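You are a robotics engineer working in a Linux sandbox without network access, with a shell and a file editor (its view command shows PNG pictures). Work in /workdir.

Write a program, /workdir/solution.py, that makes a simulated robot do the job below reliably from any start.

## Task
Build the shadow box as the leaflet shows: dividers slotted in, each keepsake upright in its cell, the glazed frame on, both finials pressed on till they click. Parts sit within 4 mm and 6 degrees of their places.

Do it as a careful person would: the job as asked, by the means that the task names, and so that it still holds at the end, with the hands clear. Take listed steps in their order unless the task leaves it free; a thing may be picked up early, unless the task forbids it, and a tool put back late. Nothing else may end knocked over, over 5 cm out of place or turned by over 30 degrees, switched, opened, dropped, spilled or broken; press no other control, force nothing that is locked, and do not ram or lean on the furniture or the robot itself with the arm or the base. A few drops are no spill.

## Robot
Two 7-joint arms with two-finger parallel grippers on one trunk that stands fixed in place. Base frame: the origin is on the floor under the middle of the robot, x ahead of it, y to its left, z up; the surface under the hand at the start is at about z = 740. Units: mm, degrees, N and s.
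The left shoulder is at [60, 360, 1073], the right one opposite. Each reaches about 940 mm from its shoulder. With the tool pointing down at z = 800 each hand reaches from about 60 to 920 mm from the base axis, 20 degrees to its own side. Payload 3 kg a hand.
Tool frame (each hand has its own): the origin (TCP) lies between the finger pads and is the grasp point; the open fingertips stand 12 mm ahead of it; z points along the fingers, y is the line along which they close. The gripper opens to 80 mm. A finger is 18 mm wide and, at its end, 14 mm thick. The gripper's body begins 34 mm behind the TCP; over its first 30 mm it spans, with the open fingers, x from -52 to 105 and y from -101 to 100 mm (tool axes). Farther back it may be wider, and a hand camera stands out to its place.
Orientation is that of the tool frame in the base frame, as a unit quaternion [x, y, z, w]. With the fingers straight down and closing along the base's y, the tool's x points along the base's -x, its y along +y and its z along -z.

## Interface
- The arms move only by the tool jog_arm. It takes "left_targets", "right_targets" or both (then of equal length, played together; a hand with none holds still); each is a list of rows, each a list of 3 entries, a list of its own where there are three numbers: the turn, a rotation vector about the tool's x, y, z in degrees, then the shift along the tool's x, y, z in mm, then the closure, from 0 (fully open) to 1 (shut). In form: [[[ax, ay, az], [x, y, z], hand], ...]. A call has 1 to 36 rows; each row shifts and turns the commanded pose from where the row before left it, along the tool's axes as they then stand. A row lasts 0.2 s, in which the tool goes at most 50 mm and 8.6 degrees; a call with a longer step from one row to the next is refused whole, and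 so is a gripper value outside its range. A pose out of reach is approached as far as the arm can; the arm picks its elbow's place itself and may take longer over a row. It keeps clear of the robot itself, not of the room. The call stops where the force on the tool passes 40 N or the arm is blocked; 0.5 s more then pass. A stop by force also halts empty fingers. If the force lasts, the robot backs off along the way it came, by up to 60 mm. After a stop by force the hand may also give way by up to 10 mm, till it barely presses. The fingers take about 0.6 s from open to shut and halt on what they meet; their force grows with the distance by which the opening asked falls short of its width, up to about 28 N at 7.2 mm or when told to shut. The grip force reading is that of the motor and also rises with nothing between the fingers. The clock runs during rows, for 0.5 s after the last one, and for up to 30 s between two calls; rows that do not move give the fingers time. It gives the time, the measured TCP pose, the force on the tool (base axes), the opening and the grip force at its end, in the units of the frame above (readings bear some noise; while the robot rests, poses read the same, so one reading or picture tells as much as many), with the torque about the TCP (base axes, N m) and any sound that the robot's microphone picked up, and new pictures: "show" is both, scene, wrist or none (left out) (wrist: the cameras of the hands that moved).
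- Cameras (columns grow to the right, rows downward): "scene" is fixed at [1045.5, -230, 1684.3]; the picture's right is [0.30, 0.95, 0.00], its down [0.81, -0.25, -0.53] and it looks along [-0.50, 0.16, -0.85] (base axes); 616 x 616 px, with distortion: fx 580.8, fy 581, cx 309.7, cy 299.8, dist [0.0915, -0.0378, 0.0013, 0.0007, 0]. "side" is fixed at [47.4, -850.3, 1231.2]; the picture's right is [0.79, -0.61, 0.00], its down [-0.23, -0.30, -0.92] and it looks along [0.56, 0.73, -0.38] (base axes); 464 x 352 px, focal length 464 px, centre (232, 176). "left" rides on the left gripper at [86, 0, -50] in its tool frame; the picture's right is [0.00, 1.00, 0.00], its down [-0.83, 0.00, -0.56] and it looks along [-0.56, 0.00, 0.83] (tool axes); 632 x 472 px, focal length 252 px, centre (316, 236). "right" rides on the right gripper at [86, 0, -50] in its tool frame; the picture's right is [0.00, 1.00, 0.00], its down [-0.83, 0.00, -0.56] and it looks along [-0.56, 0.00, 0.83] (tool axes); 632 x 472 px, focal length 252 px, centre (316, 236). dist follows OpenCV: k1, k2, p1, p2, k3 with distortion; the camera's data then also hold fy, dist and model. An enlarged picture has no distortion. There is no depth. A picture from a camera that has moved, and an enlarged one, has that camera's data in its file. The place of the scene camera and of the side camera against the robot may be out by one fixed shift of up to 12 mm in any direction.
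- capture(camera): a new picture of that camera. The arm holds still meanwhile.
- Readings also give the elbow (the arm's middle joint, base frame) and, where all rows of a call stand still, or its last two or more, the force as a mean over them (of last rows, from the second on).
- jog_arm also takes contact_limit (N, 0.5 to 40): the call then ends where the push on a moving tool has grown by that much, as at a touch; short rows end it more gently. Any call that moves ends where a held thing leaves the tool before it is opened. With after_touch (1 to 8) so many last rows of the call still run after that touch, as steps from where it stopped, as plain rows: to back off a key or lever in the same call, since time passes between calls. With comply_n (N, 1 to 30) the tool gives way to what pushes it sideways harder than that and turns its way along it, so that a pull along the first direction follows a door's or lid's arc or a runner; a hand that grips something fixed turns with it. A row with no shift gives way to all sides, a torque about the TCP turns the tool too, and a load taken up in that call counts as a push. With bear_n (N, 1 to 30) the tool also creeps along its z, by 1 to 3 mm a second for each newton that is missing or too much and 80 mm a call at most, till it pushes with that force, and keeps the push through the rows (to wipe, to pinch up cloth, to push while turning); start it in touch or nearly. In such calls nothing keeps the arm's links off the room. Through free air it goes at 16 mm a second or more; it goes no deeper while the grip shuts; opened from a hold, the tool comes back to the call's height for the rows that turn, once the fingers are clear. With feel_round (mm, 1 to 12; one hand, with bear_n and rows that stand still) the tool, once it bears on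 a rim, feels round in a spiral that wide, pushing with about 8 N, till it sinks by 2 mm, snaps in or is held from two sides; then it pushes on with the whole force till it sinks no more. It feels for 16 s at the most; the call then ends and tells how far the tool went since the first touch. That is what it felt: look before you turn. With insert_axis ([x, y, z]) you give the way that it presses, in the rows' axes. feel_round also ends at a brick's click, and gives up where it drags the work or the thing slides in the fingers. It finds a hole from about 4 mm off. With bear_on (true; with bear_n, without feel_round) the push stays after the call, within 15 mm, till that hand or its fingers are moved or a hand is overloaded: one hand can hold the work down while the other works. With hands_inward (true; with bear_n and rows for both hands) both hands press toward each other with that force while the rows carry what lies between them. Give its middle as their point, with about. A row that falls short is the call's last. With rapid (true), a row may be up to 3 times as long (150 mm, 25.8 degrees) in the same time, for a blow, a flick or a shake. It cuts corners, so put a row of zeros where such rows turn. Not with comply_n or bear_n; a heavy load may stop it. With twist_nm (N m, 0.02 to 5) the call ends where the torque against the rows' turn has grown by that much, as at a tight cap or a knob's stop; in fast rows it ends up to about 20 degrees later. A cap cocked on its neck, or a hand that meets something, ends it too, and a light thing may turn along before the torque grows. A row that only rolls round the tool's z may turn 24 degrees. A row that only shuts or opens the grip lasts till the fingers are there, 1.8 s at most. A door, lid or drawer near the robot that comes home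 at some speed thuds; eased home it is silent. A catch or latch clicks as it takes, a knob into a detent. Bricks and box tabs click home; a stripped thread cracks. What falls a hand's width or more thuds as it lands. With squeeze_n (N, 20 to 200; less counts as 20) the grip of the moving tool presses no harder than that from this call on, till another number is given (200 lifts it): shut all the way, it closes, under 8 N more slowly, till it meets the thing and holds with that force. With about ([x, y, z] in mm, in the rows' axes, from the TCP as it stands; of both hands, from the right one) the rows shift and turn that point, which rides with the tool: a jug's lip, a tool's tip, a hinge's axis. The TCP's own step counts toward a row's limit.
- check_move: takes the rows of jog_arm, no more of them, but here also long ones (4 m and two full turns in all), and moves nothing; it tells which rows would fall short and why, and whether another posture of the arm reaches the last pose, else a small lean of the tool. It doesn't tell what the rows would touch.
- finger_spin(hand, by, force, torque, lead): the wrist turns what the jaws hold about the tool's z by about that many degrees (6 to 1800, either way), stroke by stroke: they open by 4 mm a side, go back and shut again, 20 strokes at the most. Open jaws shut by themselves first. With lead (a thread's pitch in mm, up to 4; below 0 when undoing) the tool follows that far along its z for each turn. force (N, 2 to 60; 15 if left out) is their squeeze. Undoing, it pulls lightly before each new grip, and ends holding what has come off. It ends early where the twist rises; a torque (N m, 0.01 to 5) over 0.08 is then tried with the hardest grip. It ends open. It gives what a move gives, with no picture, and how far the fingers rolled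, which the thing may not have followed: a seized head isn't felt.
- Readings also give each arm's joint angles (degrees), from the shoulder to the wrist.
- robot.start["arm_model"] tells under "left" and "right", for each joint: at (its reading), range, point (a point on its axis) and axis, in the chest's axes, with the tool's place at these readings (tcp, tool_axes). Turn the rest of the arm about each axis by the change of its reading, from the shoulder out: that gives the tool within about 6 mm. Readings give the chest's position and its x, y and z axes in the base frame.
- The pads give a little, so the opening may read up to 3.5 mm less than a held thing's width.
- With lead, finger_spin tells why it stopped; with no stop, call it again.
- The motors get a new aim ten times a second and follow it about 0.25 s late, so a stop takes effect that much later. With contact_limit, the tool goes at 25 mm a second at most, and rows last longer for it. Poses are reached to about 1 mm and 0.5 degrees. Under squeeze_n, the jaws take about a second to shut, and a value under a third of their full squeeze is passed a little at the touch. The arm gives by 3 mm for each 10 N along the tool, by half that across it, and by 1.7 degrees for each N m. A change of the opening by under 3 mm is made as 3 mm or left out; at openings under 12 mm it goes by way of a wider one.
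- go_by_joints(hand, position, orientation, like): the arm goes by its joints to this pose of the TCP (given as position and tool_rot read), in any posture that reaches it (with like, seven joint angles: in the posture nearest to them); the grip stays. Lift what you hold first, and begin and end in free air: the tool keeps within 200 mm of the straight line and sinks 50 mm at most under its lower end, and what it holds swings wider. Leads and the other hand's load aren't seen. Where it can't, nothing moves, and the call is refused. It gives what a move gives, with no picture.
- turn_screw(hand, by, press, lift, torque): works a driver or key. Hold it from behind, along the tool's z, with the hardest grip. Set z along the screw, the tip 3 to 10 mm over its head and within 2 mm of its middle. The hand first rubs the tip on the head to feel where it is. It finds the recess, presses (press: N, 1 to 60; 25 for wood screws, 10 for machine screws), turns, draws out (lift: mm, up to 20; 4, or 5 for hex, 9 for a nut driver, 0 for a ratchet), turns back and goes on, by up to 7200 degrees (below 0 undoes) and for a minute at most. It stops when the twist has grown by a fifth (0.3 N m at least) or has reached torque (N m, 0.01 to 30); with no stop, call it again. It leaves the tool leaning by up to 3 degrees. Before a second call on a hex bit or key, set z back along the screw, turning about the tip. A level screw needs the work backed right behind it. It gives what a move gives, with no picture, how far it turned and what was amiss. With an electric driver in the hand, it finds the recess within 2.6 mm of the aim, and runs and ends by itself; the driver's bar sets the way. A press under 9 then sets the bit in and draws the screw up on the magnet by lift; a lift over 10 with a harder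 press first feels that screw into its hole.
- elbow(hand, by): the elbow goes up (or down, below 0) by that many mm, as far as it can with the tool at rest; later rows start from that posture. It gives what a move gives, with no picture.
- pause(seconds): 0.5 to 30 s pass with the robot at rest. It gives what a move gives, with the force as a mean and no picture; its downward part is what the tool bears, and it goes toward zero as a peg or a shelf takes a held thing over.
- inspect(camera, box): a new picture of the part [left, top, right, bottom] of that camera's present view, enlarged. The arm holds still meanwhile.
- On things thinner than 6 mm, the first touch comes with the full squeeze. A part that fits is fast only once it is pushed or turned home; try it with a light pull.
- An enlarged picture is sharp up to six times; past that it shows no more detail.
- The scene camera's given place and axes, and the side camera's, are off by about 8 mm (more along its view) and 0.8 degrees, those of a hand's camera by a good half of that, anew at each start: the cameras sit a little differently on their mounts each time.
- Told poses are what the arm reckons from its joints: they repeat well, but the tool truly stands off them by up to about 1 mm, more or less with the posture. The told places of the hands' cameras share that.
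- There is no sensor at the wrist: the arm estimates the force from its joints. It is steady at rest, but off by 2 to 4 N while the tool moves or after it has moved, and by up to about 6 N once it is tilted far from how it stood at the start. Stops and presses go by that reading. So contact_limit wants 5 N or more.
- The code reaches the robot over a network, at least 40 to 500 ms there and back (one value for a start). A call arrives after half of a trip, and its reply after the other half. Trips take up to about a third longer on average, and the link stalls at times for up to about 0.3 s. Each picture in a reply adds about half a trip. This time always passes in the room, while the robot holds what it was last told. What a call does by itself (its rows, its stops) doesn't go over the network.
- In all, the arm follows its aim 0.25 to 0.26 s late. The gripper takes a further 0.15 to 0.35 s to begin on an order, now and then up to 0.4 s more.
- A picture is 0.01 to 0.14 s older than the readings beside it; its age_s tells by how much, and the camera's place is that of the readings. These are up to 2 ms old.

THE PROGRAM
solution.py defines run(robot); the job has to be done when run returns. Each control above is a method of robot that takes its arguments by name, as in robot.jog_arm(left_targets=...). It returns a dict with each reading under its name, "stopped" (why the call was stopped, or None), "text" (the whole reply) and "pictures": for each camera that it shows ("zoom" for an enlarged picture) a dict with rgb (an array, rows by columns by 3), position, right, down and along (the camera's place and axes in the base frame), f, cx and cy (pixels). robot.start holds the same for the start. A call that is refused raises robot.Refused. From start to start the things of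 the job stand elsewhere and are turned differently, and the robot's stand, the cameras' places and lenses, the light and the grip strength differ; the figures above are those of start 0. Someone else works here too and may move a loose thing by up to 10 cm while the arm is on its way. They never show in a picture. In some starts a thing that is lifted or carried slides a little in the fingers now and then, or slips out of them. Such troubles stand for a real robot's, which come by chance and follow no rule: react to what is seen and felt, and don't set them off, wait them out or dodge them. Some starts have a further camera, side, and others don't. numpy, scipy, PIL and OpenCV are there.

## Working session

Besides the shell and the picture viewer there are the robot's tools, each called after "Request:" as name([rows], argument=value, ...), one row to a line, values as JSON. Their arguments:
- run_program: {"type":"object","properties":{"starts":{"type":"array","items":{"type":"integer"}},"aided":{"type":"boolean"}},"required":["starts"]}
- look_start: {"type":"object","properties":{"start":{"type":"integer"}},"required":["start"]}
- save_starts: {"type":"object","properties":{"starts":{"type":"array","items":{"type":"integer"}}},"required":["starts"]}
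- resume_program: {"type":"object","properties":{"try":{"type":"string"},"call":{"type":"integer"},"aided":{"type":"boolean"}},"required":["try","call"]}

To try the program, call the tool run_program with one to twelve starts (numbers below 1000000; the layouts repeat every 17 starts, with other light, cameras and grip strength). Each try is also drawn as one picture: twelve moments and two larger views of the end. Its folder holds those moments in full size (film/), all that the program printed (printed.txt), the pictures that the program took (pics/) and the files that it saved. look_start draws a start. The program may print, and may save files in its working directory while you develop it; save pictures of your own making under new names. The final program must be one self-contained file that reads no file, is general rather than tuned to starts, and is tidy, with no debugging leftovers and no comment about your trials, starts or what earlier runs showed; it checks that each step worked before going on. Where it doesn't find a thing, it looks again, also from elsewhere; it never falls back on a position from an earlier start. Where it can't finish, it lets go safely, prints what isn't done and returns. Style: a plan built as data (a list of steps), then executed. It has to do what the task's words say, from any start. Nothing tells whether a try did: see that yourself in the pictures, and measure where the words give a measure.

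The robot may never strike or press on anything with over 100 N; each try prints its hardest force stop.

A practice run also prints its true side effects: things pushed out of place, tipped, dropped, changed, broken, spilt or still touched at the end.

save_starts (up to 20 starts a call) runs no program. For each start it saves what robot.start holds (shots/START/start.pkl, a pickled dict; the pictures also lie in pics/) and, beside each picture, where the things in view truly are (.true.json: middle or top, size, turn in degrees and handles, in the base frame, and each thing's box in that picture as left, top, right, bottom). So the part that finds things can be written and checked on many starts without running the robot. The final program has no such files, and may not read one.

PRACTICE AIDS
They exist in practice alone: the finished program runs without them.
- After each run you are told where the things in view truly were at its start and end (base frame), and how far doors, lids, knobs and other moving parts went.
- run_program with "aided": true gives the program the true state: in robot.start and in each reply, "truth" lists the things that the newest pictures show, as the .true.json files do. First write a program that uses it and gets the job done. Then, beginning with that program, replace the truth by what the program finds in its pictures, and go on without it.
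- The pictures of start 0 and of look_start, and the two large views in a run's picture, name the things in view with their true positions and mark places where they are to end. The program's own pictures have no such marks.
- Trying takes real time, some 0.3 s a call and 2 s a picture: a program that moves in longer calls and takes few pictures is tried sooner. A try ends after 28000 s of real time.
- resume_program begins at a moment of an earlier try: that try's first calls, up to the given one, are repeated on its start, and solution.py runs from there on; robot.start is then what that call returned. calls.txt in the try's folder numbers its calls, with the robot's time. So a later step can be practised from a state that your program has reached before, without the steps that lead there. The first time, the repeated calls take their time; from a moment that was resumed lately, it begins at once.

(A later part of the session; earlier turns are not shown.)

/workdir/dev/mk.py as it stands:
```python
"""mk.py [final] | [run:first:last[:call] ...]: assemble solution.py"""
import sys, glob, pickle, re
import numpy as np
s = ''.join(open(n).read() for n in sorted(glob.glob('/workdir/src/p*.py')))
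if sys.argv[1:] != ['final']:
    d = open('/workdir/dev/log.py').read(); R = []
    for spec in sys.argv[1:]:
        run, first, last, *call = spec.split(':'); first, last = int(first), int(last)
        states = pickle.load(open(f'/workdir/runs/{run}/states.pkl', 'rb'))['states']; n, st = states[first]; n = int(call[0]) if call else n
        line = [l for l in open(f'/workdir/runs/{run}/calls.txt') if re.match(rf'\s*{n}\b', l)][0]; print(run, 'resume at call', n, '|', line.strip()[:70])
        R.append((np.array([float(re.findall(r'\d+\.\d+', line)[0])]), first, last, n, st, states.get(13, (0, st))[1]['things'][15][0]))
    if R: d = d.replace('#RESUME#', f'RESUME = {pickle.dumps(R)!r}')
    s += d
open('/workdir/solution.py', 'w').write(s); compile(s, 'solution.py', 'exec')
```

Request:
run_program(starts=[300,301,302], aided=true)

```text
start 300: the program ran to its end; ended at 1591 s after 1101 calls; force stops 0; side effects: none; picture: runs/081_start300/film.png
truly, at the start (base frame, mm): shadow box case middle [550.0, -50.0, 774.0], turned -90.0 degrees; long teal divider middle [544.0, 220.0, 766.0], turned -90.0 degrees; short yellow divider middle [612.0, 220.0, 766.0], turned -90.0 degrees; long teal divider middle [578.0, 220.0, 766.0], turned -90.0 degrees; short yellow divider middle [646.0, 220.0, 766.0], turned -90.0 degrees; red cotton reel middle [325.0, -267.0, 757.0], turned 97.0 degrees; white watch face middle [361.0, 153.0, 753.0], turned -153.0 degrees; tiny green ink bottle middle [391.0, -1.0, 760.0], turned -13.0 degrees; orange toadstool middle [521.0, 353.0, 761.0], turned -159.0 degrees; pink cast rose middle [343.0, -53.0, 757.0], turned -156.0 degrees; blue thimble middle [387.0, 284.0, 759.0], turned -58.0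 degrees; gold cog middle [447.0, 169.0, 754.0], turned 52.0 degrees; purple china knob middle [337.0, 47.0, 759.0], turned 90.0 degrees; small brown nest middle [437.0, 336.0, 760.0], turned 109.0 degrees; glazed gold frame middle [560.0, -325.0, 754.0], turned -90.0 degrees; black finial middle [372.0, -147.0, 756.0], turned 91.0 degrees
truly, at the end (base frame, mm): shadow box case middle [547.0, -51.0, 774.0], turned -91.0 degrees; long teal divider middle [509.0, -51.0, 767.0], turned -91.0 degrees; short yellow divider middle [536.0, -84.0, 767.0], turned -1.0 degrees; long teal divider middle [567.0, -52.0, 767.0], turned -91.0 degrees; short yellow divider middle [539.0, -19.0, 767.0], turned -1.0 degrees; red cotton reel middle [597.0, 13.0, 766.0], turned 99.0 degrees; white watch face middle [596.0, -53.0, 759.0], turned -153.0 degrees; tiny green ink bottle middle [595.0, -119.0, 766.0], turned -14.0 degrees; orange toadstool middle [538.0, 15.0, 767.0], turned -125.0 degrees; pink cast rose middle [538.0, -52.0, 763.0], turned -121.0 degrees; blue thimble middle [536.0, -118.0, 765.0], turned -23.0 degrees; gold cog middle [480.0, 15.0, 760.0], turned 51.0 degrees; purple china knob middle [479.0, -51.0, 765.0], turned 90.0 degrees; small brown nest middle [479.0, -116.0, 766.0], turned 108.0 degrees; glazed gold frame middle [560.0, -325.0, 754.0], turned -90.0 degrees; black finial middle [372.0, -147.0, 756.0], turned 91.0 degrees
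Stopped: the fingers met something on their way to the china knob. Not done: stand in the china knob at (0,
1550s cpu 158s n 1101 FINAL ; A5; 656:redo short ; 661:redo china ; 679:slide; 708:fingers met something on their way to ch; 735:fingers met something on their way to ch; 764:fingers met something on their way to ch; 793:fingers met something on their way to ch; 819:fingers met something on their way to ch; 844:fingers met something on their way to c

start 301: the program ran to its end; ended at 1763 s after 1069 calls; force stops 1, the hardest at 40 N; side effects: none; picture: runs/081_start301/film.png
truly, at the start (base frame, mm): shadow box case middle [499.0, 0.0, 774.0], turned -90.0 degrees; long teal divider middle [494.0, 270.0, 766.0], turned -90.0 degrees; short yellow divider middle [562.0, 270.0, 766.0], turned -90.0 degrees; long teal divider middle [528.0, 270.0, 766.0], turned -90.0 degrees; short yellow divider middle [596.0, 270.0, 766.0], turned -90.0 degrees; red cotton reel middle [287.0, 45.0, 760.0], turned -84.0 degrees; white watch face middle [310.0, 122.0, 753.0], turned -96.0 degrees; tiny green ink bottle middle [507.0, 431.0, 756.0], turned 13.0 degrees; orange toadstool middle [373.0, 396.0, 761.0], turned 35.0 degrees; pink cast rose middle [308.0, -95.0, 757.0], turned -170.0 degrees; blue thimble middle [318.0, 263.0, 759.0], turned 176.0 degrees; gold cog middle [357.0, 314.0, 754.0], turned -165.0 degrees; purple china knob middle [411.0, 183.0, 759.0], turned -5.0 degrees; small brown nest middle [569.0, 403.0, 760.0], turned 20.0 degrees; glazed gold frame middle [510.0, -275.0, 754.0], turned -90.0 degrees; black finial middle [355.0, 0.0, 756.0], turned 108.0 degrees
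truly, at the end (base frame, mm): shadow box case middle [498.0, 0.0, 774.0], turned -91.0 degrees; long teal divider middle [460.0, 1.0, 767.0], turned -91.0 degrees; short yellow divider middle [488.0, -33.0, 767.0], turned -1.0 degrees; long teal divider middle [518.0, 0.0, 767.0], turned -91.0 degrees; short yellow divider middle [490.0, 33.0, 767.0], turned -1.0 degrees; red cotton reel middle [548.0, 68.0, 766.0], turned -85.0 degrees; white watch face middle [547.0, -2.0, 759.0], turned -101.0 degrees; tiny green ink bottle middle [547.0, -66.0, 766.0], turned 84.0 degrees; orange toadstool middle [491.0, 67.0, 767.0], turned 70.0 degrees; pink cast rose middle [487.0, 0.0, 763.0], turned -136.0 degrees; blue thimble middle [487.0, -64.0, 765.0], turned -166.0 degrees; gold cog middle [433.0, 68.0, 760.0], turned -164.0 degrees; purple china knob middle [430.0, 1.0, 765.0], turned -9.0 degrees; small brown nest middle [429.0, -64.0, 766.0], turned 18.0 degrees; glazed gold frame middle [488.0, 0.0, 788.0], turned -92.0 degrees; black finial middle [486.0, -103.0, 803.0], turned 108.0 degrees
1619s cpu 127s n 1069 FINAL cotton[ 0.4  2.9 -0.5]t0; 301:watch face has been moved; A6; 707:redo short ; 712:redo watch ; 728:slide; 740:redo china ; 756:slide; 805:redo glazed; A5; 850:redo glazed; 899:slide; A3; 916:redo glazed; A2

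start 302: the program ran to its end; ended at 1860 s after 1097 calls; force stops 0; side effects: none; picture: runs/081_start302/film.png
truly, at the start (base frame, mm): shadow box case middle [699.0, 0.0, 774.0], turned -90.0 degrees; long teal divider middle [694.0, 270.0, 766.0], turned -90.0 degrees; short yellow divider middle [762.0, 270.0, 766.0], turned -90.0 degrees; long teal divider middle [728.0, 270.0, 766.0], turned -90.0 degrees; short yellow divider middle [796.0, 270.0, 766.0], turned -90.0 degrees; red cotton reel middle [476.0, -135.0, 758.0], turned 108.0 degrees; white watch face middle [616.0, 162.0, 753.0], turned 162.0 degrees; tiny green ink bottle middle [577.0, 325.0, 760.0], turned -152.0 degrees; orange toadstool middle [638.0, 351.0, 761.0], turned 25.0 degrees; pink cast rose middle [476.0, -227.0, 753.0], turned 171.0 degrees; blue thimble middle [731.0, 412.0, 759.0], turned -4.0 degrees; gold cog middle [630.0, 244.0, 754.0], turned -176.0 degrees; purple china knob middle [640.0, -215.0, 759.0], turned -176.0 degrees; small brown nest middle [473.0, 111.0, 756.0], turned -85.0 degrees; glazed gold frame middle [717.0, -370.0, 754.0], turned 14.0 degrees; black finial middle [471.0, -46.0, 748.0], turned -2.0 degrees
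truly, at the end (base frame, mm): shadow box case middle [698.0, 1.0, 774.0], turned -89.0 degrees; long teal divider middle [718.0, 1.0, 767.0], turned -89.0 degrees; short yellow divider middle [689.0, -33.0, 767.0], turned 1.0 degrees; long teal divider middle [661.0, 1.0, 767.0], turned -89.0 degrees; short yellow divider middle [689.0, 33.0, 767.0], turned 1.0 degrees; red cotton reel middle [746.0, 68.0, 766.0], turned 110.0 degrees; white watch face middle [746.0, 1.0, 759.0], turned 163.0 degrees; tiny green ink bottle middle [747.0, -65.0, 766.0], turned -152.0 degrees; orange toadstool middle [688.0, 67.0, 767.0], turned -10.0 degrees; pink cast rose middle [690.0, 0.0, 763.0], turned 172.0 degrees; blue thimble middle [690.0, -65.0, 765.0], turned -39.0 degrees; gold cog middle [630.0, 66.0, 760.0], turned -175.0 degrees; purple china knob middle [632.0, 0.0, 765.0], turned 171.0 degrees; small brown nest middle [631.0, -66.0, 766.0], turned -80.0 degrees; glazed gold frame middle [689.0, 1.0, 788.0], turned 91.0 degrees; black finial middle [690.0, -102.0, 803.0], turned 0.0 degrees
1715s cpu 136s n 1097 FINAL ; A5; 659:redo short ; 664:redo china ; 680:slide; 731:aside china knob; 742:slide; 769:fingers met something on their way to ch; 783:aside china knob; 783:no hand can get at china knob; 835:redo glazed; A5; 885:redo glazed; 933:slide; A3; 950:redo glazed; A2
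```

```bash
cd /workdir; awk -F'[][]' '$2>=640 && $2<=800' runs/081_start300/log.txt | cut -c1-250
```

```text
[640]     edges case [638, 640] shift [-0.2 -0.4 -0. ] -0.02 tilt 0.0 q 0.66 ERR [ 0.2 -0.8  0.5] true tilt 0 yaw -91.0
[640]     edges case [638, 640] shift [-0.2 -0.4 -0. ] -0.02 tilt 0.0 q 0.66 ERR [ 0.2 -0.9  0.5] true tilt 0 yaw -91.0
[640]   examined case [537.7 -51.7 748. ] yaw -91.0 tilt 0.0 ERR [ 0.2 -0.8  0.5] true tilt 0 yaw -91.0
[640]     shift_of ink bottle [ 0.2 -1.6]
[640]     shift_of watch face [ 0.4 -1. ]
[640]     shift_of cotton reel [ 0.9 -0.9]
[640]     shift_of thimble [-0.6 -3.1]
[640]     shift_of rose [ 0.1 -1.6]
[640]     shift_of toadstool [-0.  0.]
[640]     shift_of nest [-0.2 -0.2]
[640]     shift_of china knob [0.8 4.5]
[640]     shift_of cog [ 0.3 -0.9]
[649]     round thimble [645, 647, 649] shift [-0.9 -1.   0.3] tilt 1 like [2.3 1.9 2.4] ERR [-0.3 -0.6  0.3] true tilt 0 yaw -23.0
[649]   misplacement [1.3 0.2]
[656]     round china knob [652, 654, 656] shift [0.1 4.2 0.2] tilt 1 like [2.6 2.8 2.5] ERR [-0.2 -0.5  0.7] true tilt 0 yaw 90.0
[656]   misplacement [4.2 0.2]
[656] AMEND ['slot in the short divider at (-33, 0)', 'stand in the china knob at (0, -58)', 'lay on the glazed frame at (0, 0)', 'press on the finial at (103, 0)', 'press on the finial at (-103, 0)']
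[656] STEP 3 slot in the short divider at (-33, 0)
[661]     edges short divider [659, 661] shift [ 0.4 -0.6 -0. ] 0.31 tilt 0.0 q 0.41 ERR [-0.3 -0.3  0.5] true tilt 0 yaw -1.0
[661]     edges short divider [659, 661] shift [ 0.4 -0.6 -0. ] 0.31 tilt 0.0 q 0.42 ERR [-0.3 -0.3  0.5] true tilt 0 yaw -1.0
[661]     edges short divider [659, 661] shift [-0.  -0.2 -1. ] 0.76 tilt 1.3 q 0.43 ERR [-0.4  0.1 -0.5] true tilt 0 yaw -1.0
[661]     edges short divider [659, 661] shift [-0.4  0.3 -1. ] 0.45 tilt 1.3 q 0.43 ERR [-0.4  0.1 -0.5] true tilt 0 yaw -1.0
[661]   examined short divider [538.7 -19.3 754. ] yaw -0.7 tilt 0.0 ERR [-0.3 -0.3  0.5] true tilt 0 yaw -1.0
[661]   misplacement [1.1 0. ]
[661] STEP 13 stand in the china knob at (5.5, -58)
[668]     round china knob [664, 666, 668] shift [-0.1 -0.   0. ] tilt 1 like [2.6 2.8 2.5] ERR [-0.3 -0.6  0.7] true tilt 0 yaw 90.0
[668]   examined china knob [479.7 -46.5 754.1] yaw 0.0 tilt 0.0 ERR [-0.3 -0.5  0.6] true tilt 0 yaw 90.0
[668]   misplacement [9.7 0.1]
[668]   misplacement [9.7 0.1]
[668]   slide from [ -4.2 -58.1  17.6] 0
[676]     align [ 0.6 -0.3 -0.2] [0.19, 0.01, 0.0, -0.12] aim [0. 0. 0.]
[677]       jog left {'contact_limit': 5} [480.4, -35.3, 789.3] F [-0.6, -0.1, 1.1] w 0.0 ["stopped in row 5 (left hand): TOUCH row's line, as far along as the tool got"]
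[678]       jog left {'bear_n': 6} [479.6, -41.2, 789.2] F [0.0, 1.9, 3.7] w 0.0 []
[679]   SLIDE china knob True
[684]     edges case [682, 684] shift [-0.1 -0.1 -0. ] -0.02 tilt 0.0 q 0.61 ERR [ 0.2 -0.9  0.5] true tilt 0 yaw -91.0
[684]     edges case [682, 684] shift [-0.  -0.1 -0. ] -0.01 tilt 0.0 q 0.61 ERR [ 0.2 -0.9  0.5] true tilt 0 yaw -91.0
[684]   examined case [537.7 -51.8 748. ] yaw -91.0 tilt 0.0 ERR [ 0.2 -0.9  0.5] true tilt 0 yaw -91.0
[691]     round china knob [687, 689, 691] shift [-0.1 -0.7 -0.1] tilt 3 like [2.6 2.8 2.5] ERR [ 0.6 -0.4  0.5] true tilt 0 yaw 89.0
[691]   examined china knob [479.6 -51.4 754.1] yaw 0.0 tilt 0.0 ERR [ 0.6 -0.4  0.6] true tilt 0 yaw 89.0
[691]   misplacement [4.8 0.1]
[691]   misplacement [4.8 0.1]
[700]     edges case [698, 700] shift [-0.6  0.2  0. ] 0.37 tilt 0.0 q 0.86 ERR [-0.4 -0.7  0.5] true tilt 0 yaw -91.0
[700]     edges case [698, 700] shift [-0.6  0.2  0. ] 0.37 tilt 0.0 q 0.86 ERR [-0.4 -0.7  0.5] true tilt 0 yaw -91.0
[700]   transfer right cost 58.2 open 33.5 drop 18 grip [ 0.  0. 23.] pick [479.6 -51.4 777.1] [ 0.  0.  0. 36.] put [479.6 -56.2 795. ] [ 0. -0.  0. -1.]
[705]     align [ 0.6 -1.1  0. ] [0.04, -0.11, 0.0, 0.0] aim [0. 0. 0.]
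[706]     shift_of china knob [-0.5 -0.1]
[707]       jog right {'contact_limit': 7} [479.2, -51.9, 793.4] F [-1.0, 0.5, -1.3] w 33.4 ["stopped in row 4 (right hand): TOUCH row's line, as far along as the tool got"]
[708]       jog right {'contact_limit': 7} [479.3, -51.7, 793.4] F [-1.0, -0.4, 0.0] w 33.4 ["stopped in row 2 (right hand): TOUCH row's line, as far along as the tool got"]
[708]   SETBACK the fingers met something on their way to the china knob
[715]     edges case [713, 715] shift [0.1 0.2 0. ] 0.03 tilt 0.0 q 0.90 ERR [-0.3 -0.5  0.5] true tilt 0 yaw -91.0
[715]     edges case [713, 715] shift [0.1 0.2 0. ] 0.03 tilt 0.0 q 0.90 ERR [-0.3 -0.5  0.5] true tilt 0 yaw -91.0
[715]   examined case [537.2 -51.4 748. ] yaw -90.6 tilt 0.0 ERR [-0.3 -0.5  0.5] true tilt 0 yaw -91.0
[722]     round china knob [718, 720, 722] shift [-0.5  0.2  0.2] tilt 1 like [2.6 2.8 2.4] ERR [ 0.1 -0.3  0.8] true tilt 0 yaw 90.0
[722]     settle 3 [479.3 -51.2 754. ] yaw 0.0 tilt 0.0 up ratio 0.991
[722]   examined china knob [479.2 -51.3 754.4] yaw 0.0 tilt 0.0 ERR [ 0.2 -0.3  0.9] true tilt 0 yaw 90.0
[722]   misplacement [5.1 0.4]
[722]   misplacement [5.1 0.4]
[729]     edges case [727, 729] shift [-0.3 -0.2  0. ] -0.03 tilt 0.0 q 0.91 ERR [-0.5 -0.7  0.5] true tilt 0 yaw -91.0
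[729]     edges case [727, 729] shift [-0.3 -0.2  0. ] -0.03 tilt 0.0 q 0.90 ERR [-0.5 -0.7  0.5] true tilt 0 yaw -91.0
[729]   transfer right cost 53.1 open 33.5 drop 18 grip [ 0.  0. 23.] pick [479.2 -51.3 777.4] [ 0.  0.  0. 36.] put [479.2 -56.3 795. ] [ 0.  -0.   0.  -0.6]
[732]     align [ 0.   0.2 -0.2] [-0.33, -0.11, 0.0, 0.11] aim [0. 0. 0.]
[733]     shift_of china knob [ 0.1 -0.3]
[734]       jog right {'contact_limit': 7} [478.9, -51.3, 793.4] F [0.0, 0.2, 1.2] w 33.8 ["stopped in row 3 (right hand): TOUCH row's line, as far along as the tool got"]
[735]       jog right {'contact_limit': 7} [479.1, -51.0, 793.2] F [-0.3, -0.4, -0.4] w 33.8 ["stopped in row 3 (right hand): TOUCH row's line, as far along as the tool got"]
[735]   SETBACK the fingers met something on their way to the china knob
[742]     edges case [740, 742] shift [ 0.  -0.1  0. ] 0.10 tilt 0.0 q 0.88 ERR [-0.5 -0.9  0.5] true tilt 0 yaw -91.0
[742]     edges case [740, 742] shift [ 0.  -0.1  0. ] 0.10 tilt 0.0 q 0.88 ERR [-0.5 -0.9  0.5] true tilt 0 yaw -91.0
[742]   examined case [537.  -51.8 748. ] yaw -90.5 tilt 0.0 ERR [-0.5 -0.9  0.5] true tilt 0 yaw -91.0
[749]     round china knob [745, 747, 749] shift [-0.2 -0.2 -0.1] tilt 1 like [2.5 2.7 2.4] ERR [-0.  -0.4  0.7] true tilt 0 yaw 90.0
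[749]     settle 3 [479.  -51.4 754. ] yaw 0.0 tilt 0.0 up ratio 0.992
[749]   examined china knob [479.  -51.5 754.3] yaw 0.0 tilt 0.0 ERR [ 0.  -0.5  0.8] true tilt 0 yaw 90.0
[749]   misplacement [5.2 0.3]
[749]   misplacement [5.2 0.3]
[756]     edges case [754, 756] shift [0.1 0.  0. ] -0.02 tilt 0.0 q 0.91 ERR [-0.4 -0.8  0.5] true tilt 0 yaw -91.0
[756]     edges case [754, 756] shift [0.1 0.  0. ] -0.02 tilt 0.0 q 0.90 ERR [-0.4 -0.8  0.5] true tilt 0 yaw -91.0
[756]   transfer right cost 51.5 open 33.5 drop 18 grip [ 0.  0. 23.] pick [479.  -51.5 777.3] [ 0.  0.  0. 36.] put [478.9 -56.7 795. ] [ 0.  -0.   0.  -0.5]
[761]     align [0.3 0.5 0.2] [0.04, 0.25, -0.0, -0.25] aim [0. 0. 0.]
[762]     shift_of china knob [-0.5 -0.4]
[763]       jog right {'contact_limit': 7} [479.7, -50.3, 793.6] F [-0.4, -0.1, -1.7] w 33.4 ["stopped in row 3 (right hand): TOUCH row's line, as far along as the tool got"]
[764]       jog right {'contact_limit': 7} [479.4, -51.2, 793.7] F [-1.0, 0.3, 1.1] w 33.4 ["stopped in row 2 (right hand): TOUCH row's line, as far along as the tool got"]
[764]   SETBACK the fingers met something on their way to the china knob
[771]     edges case [769, 771] shift [-0.1  0.   0. ] 0.01 tilt 0.0 q 0.89 ERR [-0.5 -0.8  0.5] true tilt 0 yaw -91.0
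[771]     edges case [769, 771] shift [-0.1  0.   0. ] 0.01 tilt 0.0 q 0.90 ERR [-0.5 -0.8  0.5] true tilt 0 yaw -91.0
[771]   examined case [537.  -51.7 748. ] yaw -90.5 tilt 0.0 ERR [-0.5 -0.8  0.5] true tilt 0 yaw -91.0
[778]     round china knob [774, 776, 778] shift [-0.3 -0.4 -0.2] tilt 1 like [2.7 2.8 2.5] ERR [-0.3 -0.9  0.6] true tilt 0 yaw 90.0
[778]     settle 3 [478.7 -51.9 754. ] yaw 0.0 tilt 0.0 up ratio 0.994
[778]   examined china knob [478.7 -51.9 754.1] yaw 0.0 tilt 0.0 ERR [-0.3 -0.9  0.6] true tilt 0 yaw 90.0
[778]   misplacement [4.8 0.1]
[778]   misplacement [4.8 0.1]
[785]     edges case [783, 785] shift [ 0.   0.1 -0. ] -0.03 tilt 0.0 q 0.86 ERR [-0.5 -0.7  0.5] true tilt 0 yaw -91.0
[785]     edges case [783, 785] shift [ 0.   0.1 -0. ] -0.03 tilt 0.0 q 0.86 ERR [-0.5 -0.7  0.5] true tilt 0 yaw -91.0
[785]   transfer right cost 57.5 open 33.5 drop 18 grip [ 0.  0. 23.] pick [478.7 -51.9 777.1] [  0.   0.   0. -36.] put [479.  -56.7 795. ] [ 0.  -0.   0.  -0.5]
[790]     align [-0.5 -0.1  0.2] [-0.07, 0.14, 0.0, 0.25] aim [0. 0. 0.]
[791]     shift_of china knob [-0.5  0.6]
[792]       jog right {'contact_limit': 7} [478.3, -51.6, 793.3] F [-0.6, -0.5, -0.1] w 33.4 ["stopped in row 4 (right hand): TOUCH row's line, as far along as the tool got"]
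[793]       jog right {'contact_limit': 7} [478.4, -51.5, 793.3] F [-1.3, -0.5, 0.0] w 33.4 ["stopped in row 3 (right hand): TOUCH row's line, as far along as the tool got"]
[793]   SETBACK the fingers met something on their way to the china knob
[800]     edges case [798, 800] shift [ 0.1 -0.1 -0. ] 0.01 tilt 0.0 q 0.88 ERR [-0.4 -0.8  0.5] true tilt 0 yaw -91.0
[800]     edges case [798, 800] shift [ 0.1 -0.1 -0. ] 0.01 tilt 0.0 q 0.88 ERR [-0.4 -0.8  0.5] true tilt 0 yaw -91.0
[800]   examined case [537.1 -51.7 748. ] yaw -90.6 tilt 0.0 ERR [-0.4 -0.8  0.5] true tilt 0 yaw -91.0
```

```bash
cd /workdir; awk -F'[][]' '$2>=655 && $2<=835' runs/081_start302/log.txt | grep -v "edges\|align" | cut -c1-250
```

```text
[659]     round china knob [655, 657, 659] shift [0.7 5.7 0.3] tilt 1 like [2.4 2.7 2.6] ERR [0.2 0.8 0.8] true tilt 0 yaw -174.0
[659]   misplacement [5.9 0.1]
[659] AMEND ['slot in the short divider at (-33, 0)', 'stand in the china knob at (0, -58)', 'lay on the glazed frame at (0, 0)', 'press on the finial at (103, 0)', 'press on the finial at (-103, 0)']
[659] STEP 3 slot in the short divider at (-33, 0)
[664]   examined short divider [688.8  33.2 754. ] yaw 0.8 tilt 0.0 ERR [0.8 0.2 0.5] true tilt 0 yaw 1.0
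[664]   misplacement [1.1 0. ]
[664] STEP 13 stand in the china knob at (5.5, -58)
[671]     round china knob [667, 669, 671] shift [-0.1 -0.  -0. ] tilt 1 like [2.4 2.8 2.6] ERR [0.1 0.8 0.6] true tilt 0 yaw -174.0
[671]   examined china knob [631.1   5.8 754.1] yaw 0.0 tilt 0.0 ERR [0.1 0.8 0.6] true tilt 0 yaw -174.0
[671]   misplacement [11.3  0.1]
[671]   misplacement [11.3  0.1]
[671]   slide from [ -5.8 -57.2  17.6] 0
[678]       jog left {'contact_limit': 5} [631.0, 17.5, 788.4] F [2.0, 0.4, 1.1] w 0.0 ["stopped in row 7 (left hand): TOUCH row's line, as far along as the tool got"]
[679]       jog left {'bear_n': 6} [631.8, 9.6, 789.3] F [-1.9, 1.8, 6.0] w 0.0 []
[680]   SLIDE china knob True
[685]   examined case [688.7   0.9 748. ] yaw -89.2 tilt 0.0 ERR [0.2 0.1 0.5] true tilt 0 yaw -89.0
[692]     round china knob [688, 690, 692] shift [ 1.3 -0.1 -0.2] tilt 0 like [2.6 2.7 2.6] ERR [ 0.7 -0.1  0.4] true tilt 0 yaw -174.0
[692]   examined china knob [631.7  -0.  753.9] yaw 0.0 tilt 0.0 ERR [ 0.7 -0.   0.4] true tilt 0 yaw -174.0
[692]   misplacement [5.4 0.1]
[692]   misplacement [5.4 0.1]
[699]   transfer left cost 55.0 open 33.5 drop 18 grip [ 0.  0. 23.] pick [631.7  -0.  776.9] [  0.   0.   0. -36.] put [630.8  -5.4 795. ] [ 0.   0.  -0.   0.8]
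[703]     shift_of china knob [0.6 0.1]
[704]       jog left {'contact_limit': 7} [631.3, -0.6, 775.8] F [0.9, -0.9, 1.5] w 34.2 []
[706]   picked w 28.3 short [ 0.1  0.  -0.9]
[714]       jog left {'contact_limit': 7} [630.0, -5.2, 793.3] F [0.5, -1.8, -0.6] w 28.3 ["stopped in row 5 (left hand): TOUCH row's line, as far along as the tool got"]
[721]   examined case [688.5   0.8 748. ] yaw -89.2 tilt 0.0 ERR [-0.  -0.1  0.5] true tilt 0 yaw -89.0
[728]     round china knob [724, 726, 728] shift [12.8 -9.8  3.1] tilt 68 like [2.5 2.3 2.5] ERR [ 0.7 -0.1 -0.2] true tilt 68 yaw -145.0
[731]     round china knob [724, 726, 728, 731] shift [12.6 -9.8  3.6] tilt 68 like [2.4 2.3 2.5 2.4] ERR [ 0.6 -0.   0.3] true tilt 68 yaw -145.0
[731]   examined china knob [635.9  -6.8 763.9] yaw -51.1 tilt 67.9 ERR [ 0.6 -0.   0.3] true tilt 68 yaw -145.0
[731]   misplacement [15.3  2.8]
[731]   misplacement [15.3  2.8]
[731]   ASIDE china knob
[731]   slide from [ 15.1 -46.1  20.3] 68
[740]       jog right {'contact_limit': 5} [645.8, -18.1, 795.4] F [0.7, -2.4, -0.8] w 0.0 ["stopped in row 7 (right hand): TOUCH row's line, as far along as the tool got"]
[741]       jog right {'bear_n': 6} [631.0, 0.2, 796.2] F [-0.6, -0.9, 5.4] w 0.0 []
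[742]   SLIDE china knob True
[747]   examined case [688.4   1.7 748. ] yaw -89.1 tilt 0.0 ERR [-0.1  0.8  0.5] true tilt 0 yaw -89.0
[754]     round china knob [750, 752, 754] shift [ 1.  -0.6 -2.6] tilt 1 like [2.7 2.8 2.5] ERR [0.5 1.3 0.7] true tilt 0 yaw -153.0
[754]   examined china knob [631.5  -0.7 754.1] yaw 0.0 tilt 0.0 ERR [0.5 1.3 0.6] true tilt 0 yaw -153.0
[754]   misplacement [4.1 0.1]
[754]   misplacement [4.1 0.1]
[761]   transfer right cost 63.2 open 33.5 drop 18 grip [-1.3  0.  23.6] pick [630.5   0.  777.6] [ -4.7  -6.5   0.  -36. ] put [629.5  -4.  795.6] [ -4.6  -6.5   0.  -35.1]
[767]     shift_of china knob [-0.  -0.1]
[768]       jog right {'contact_limit': 7} [627.5, 1.6, 794.2] F [0.3, -1.0, -0.5] w 33.4 ["stopped in row 3 (right hand): TOUCH row's line, as far along as the tool got"]
[769]       jog right {'contact_limit': 7} [627.8, 1.7, 794.2] F [0.6, -0.9, 0.4] w 33.4 ["stopped in row 3 (right hand): TOUCH row's line, as far along as the tool got"]
[769]   SETBACK the fingers met something on their way to the china knob
[776]   examined case [688.5   1.5 748. ] yaw -89.1 tilt 0.0 ERR [0.  0.6 0.5] true tilt 0 yaw -89.0
[783]     round china knob [779, 781, 783] shift [-0.1  0.3 -0.1] tilt 1 like [2.6 2.7 2.5] ERR [0.4 1.6 0.5] true tilt 0 yaw -153.0
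[783]     settle 3 [631.4  -0.4 754. ] yaw 0.0 tilt 0.0 up ratio 0.998
[783]   examined china knob [631.4  -0.4 754. ] yaw 0.0 tilt 0.0 ERR [0.4 1.6 0.5] true tilt 0 yaw -153.0
[783]   misplacement [4.6 0. ]
[783]   misplacement [4.6 0. ]
[783]   slide from [  1.  -57.1  17.5] 0
[783]   SLIDE china knob False
[783]   ASIDE china knob
[783]   slide from [  1.  -57.1  17.5] 0
[783]   SLIDE china knob False
[783]   SETBACK no hand can get at the china knob
[790]   examined case [688.5   1.4 748. ] yaw -89.2 tilt 0.0 ERR [-0.   0.6  0.5] true tilt 0 yaw -89.0
[797]     round china knob [793, 795, 797] shift [-0.1  0.2  0.1] tilt 1 like [2.5 2.7 2.4] ERR [0.4 1.8 0.6] true tilt 0 yaw -153.0
[797]     settle 3 [631.3  -0.1 754. ] yaw 0.0 tilt 0.0 up ratio 0.999
[797]   examined china knob [631.3  -0.1 754. ] yaw 0.0 tilt 0.0 ERR [0.3 1.9 0.5] true tilt 0 yaw -153.0
[797]   misplacement [4.9 0. ]
[797]   misplacement [4.9 0. ]
[804]   transfer right cost 63.0 open 33.5 drop 18 grip [ 0.  0. 23.] pick [631.3  -0.1 777. ] [ 0.  0.  0. 36.] put [630.5  -4.9 795. ] [ 0.   0.  -0.   0.8]
[810]     shift_of china knob [ 0.3 -0.3]
[811]       jog right {'contact_limit': 7} [631.7, 0.2, 776.4] F [0.3, -1.0, 0.1] w 33.2 []
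[813]   picked w 28.6 short [ 0.4  0.  -0.6]
[821]       jog right {'contact_limit': 7} [631.0, -4.2, 793.3] F [-0.5, -1.8, -0.5] w 28.3 []
[828]   examined case [688.4   1.6 748. ] yaw -89.2 tilt 0.0 ERR [-0.1  0.8  0.5] true tilt 0 yaw -89.0
[835]     round china knob [831, 833, 835] shift [-0.2  0.7  1.2] tilt 0 like [2.6 2.7 2.5] ERR [0.4 1.6 0.6] true tilt 0 yaw 171.0
[835]   examined china knob [630.4  -3.4 754.1] yaw 0.0 tilt 0.0 ERR [0.4 1.6 0.6] true tilt 0 yaw 171.0
[835]   misplacement [1.3 0.1]
[835] AMEND skipped
[835] STEP 13 lay on the glazed frame at (0, 0)
```

```bash
cd /workdir; python dev/mk.py final; cp solution.py final_082.py; rm -rf src_082; cp -r src src_082; tail -15 solution.py
```

```text
        return bool(transfer)


def run(robot):
    builder = Builder(robot)
    try:
        builder.build()
    except (Setback, robot.Refused) as trouble:
        print(f'Stopped: {trouble}. Not done:', '; '.join(map(str, builder.todo)))
    try:
        builder.let_go()
        for arm in builder.arms:
            builder.park(arm)
    except (Setback, robot.Refused) as trouble:
        print(f'The hands are not parked: {trouble}.')
```

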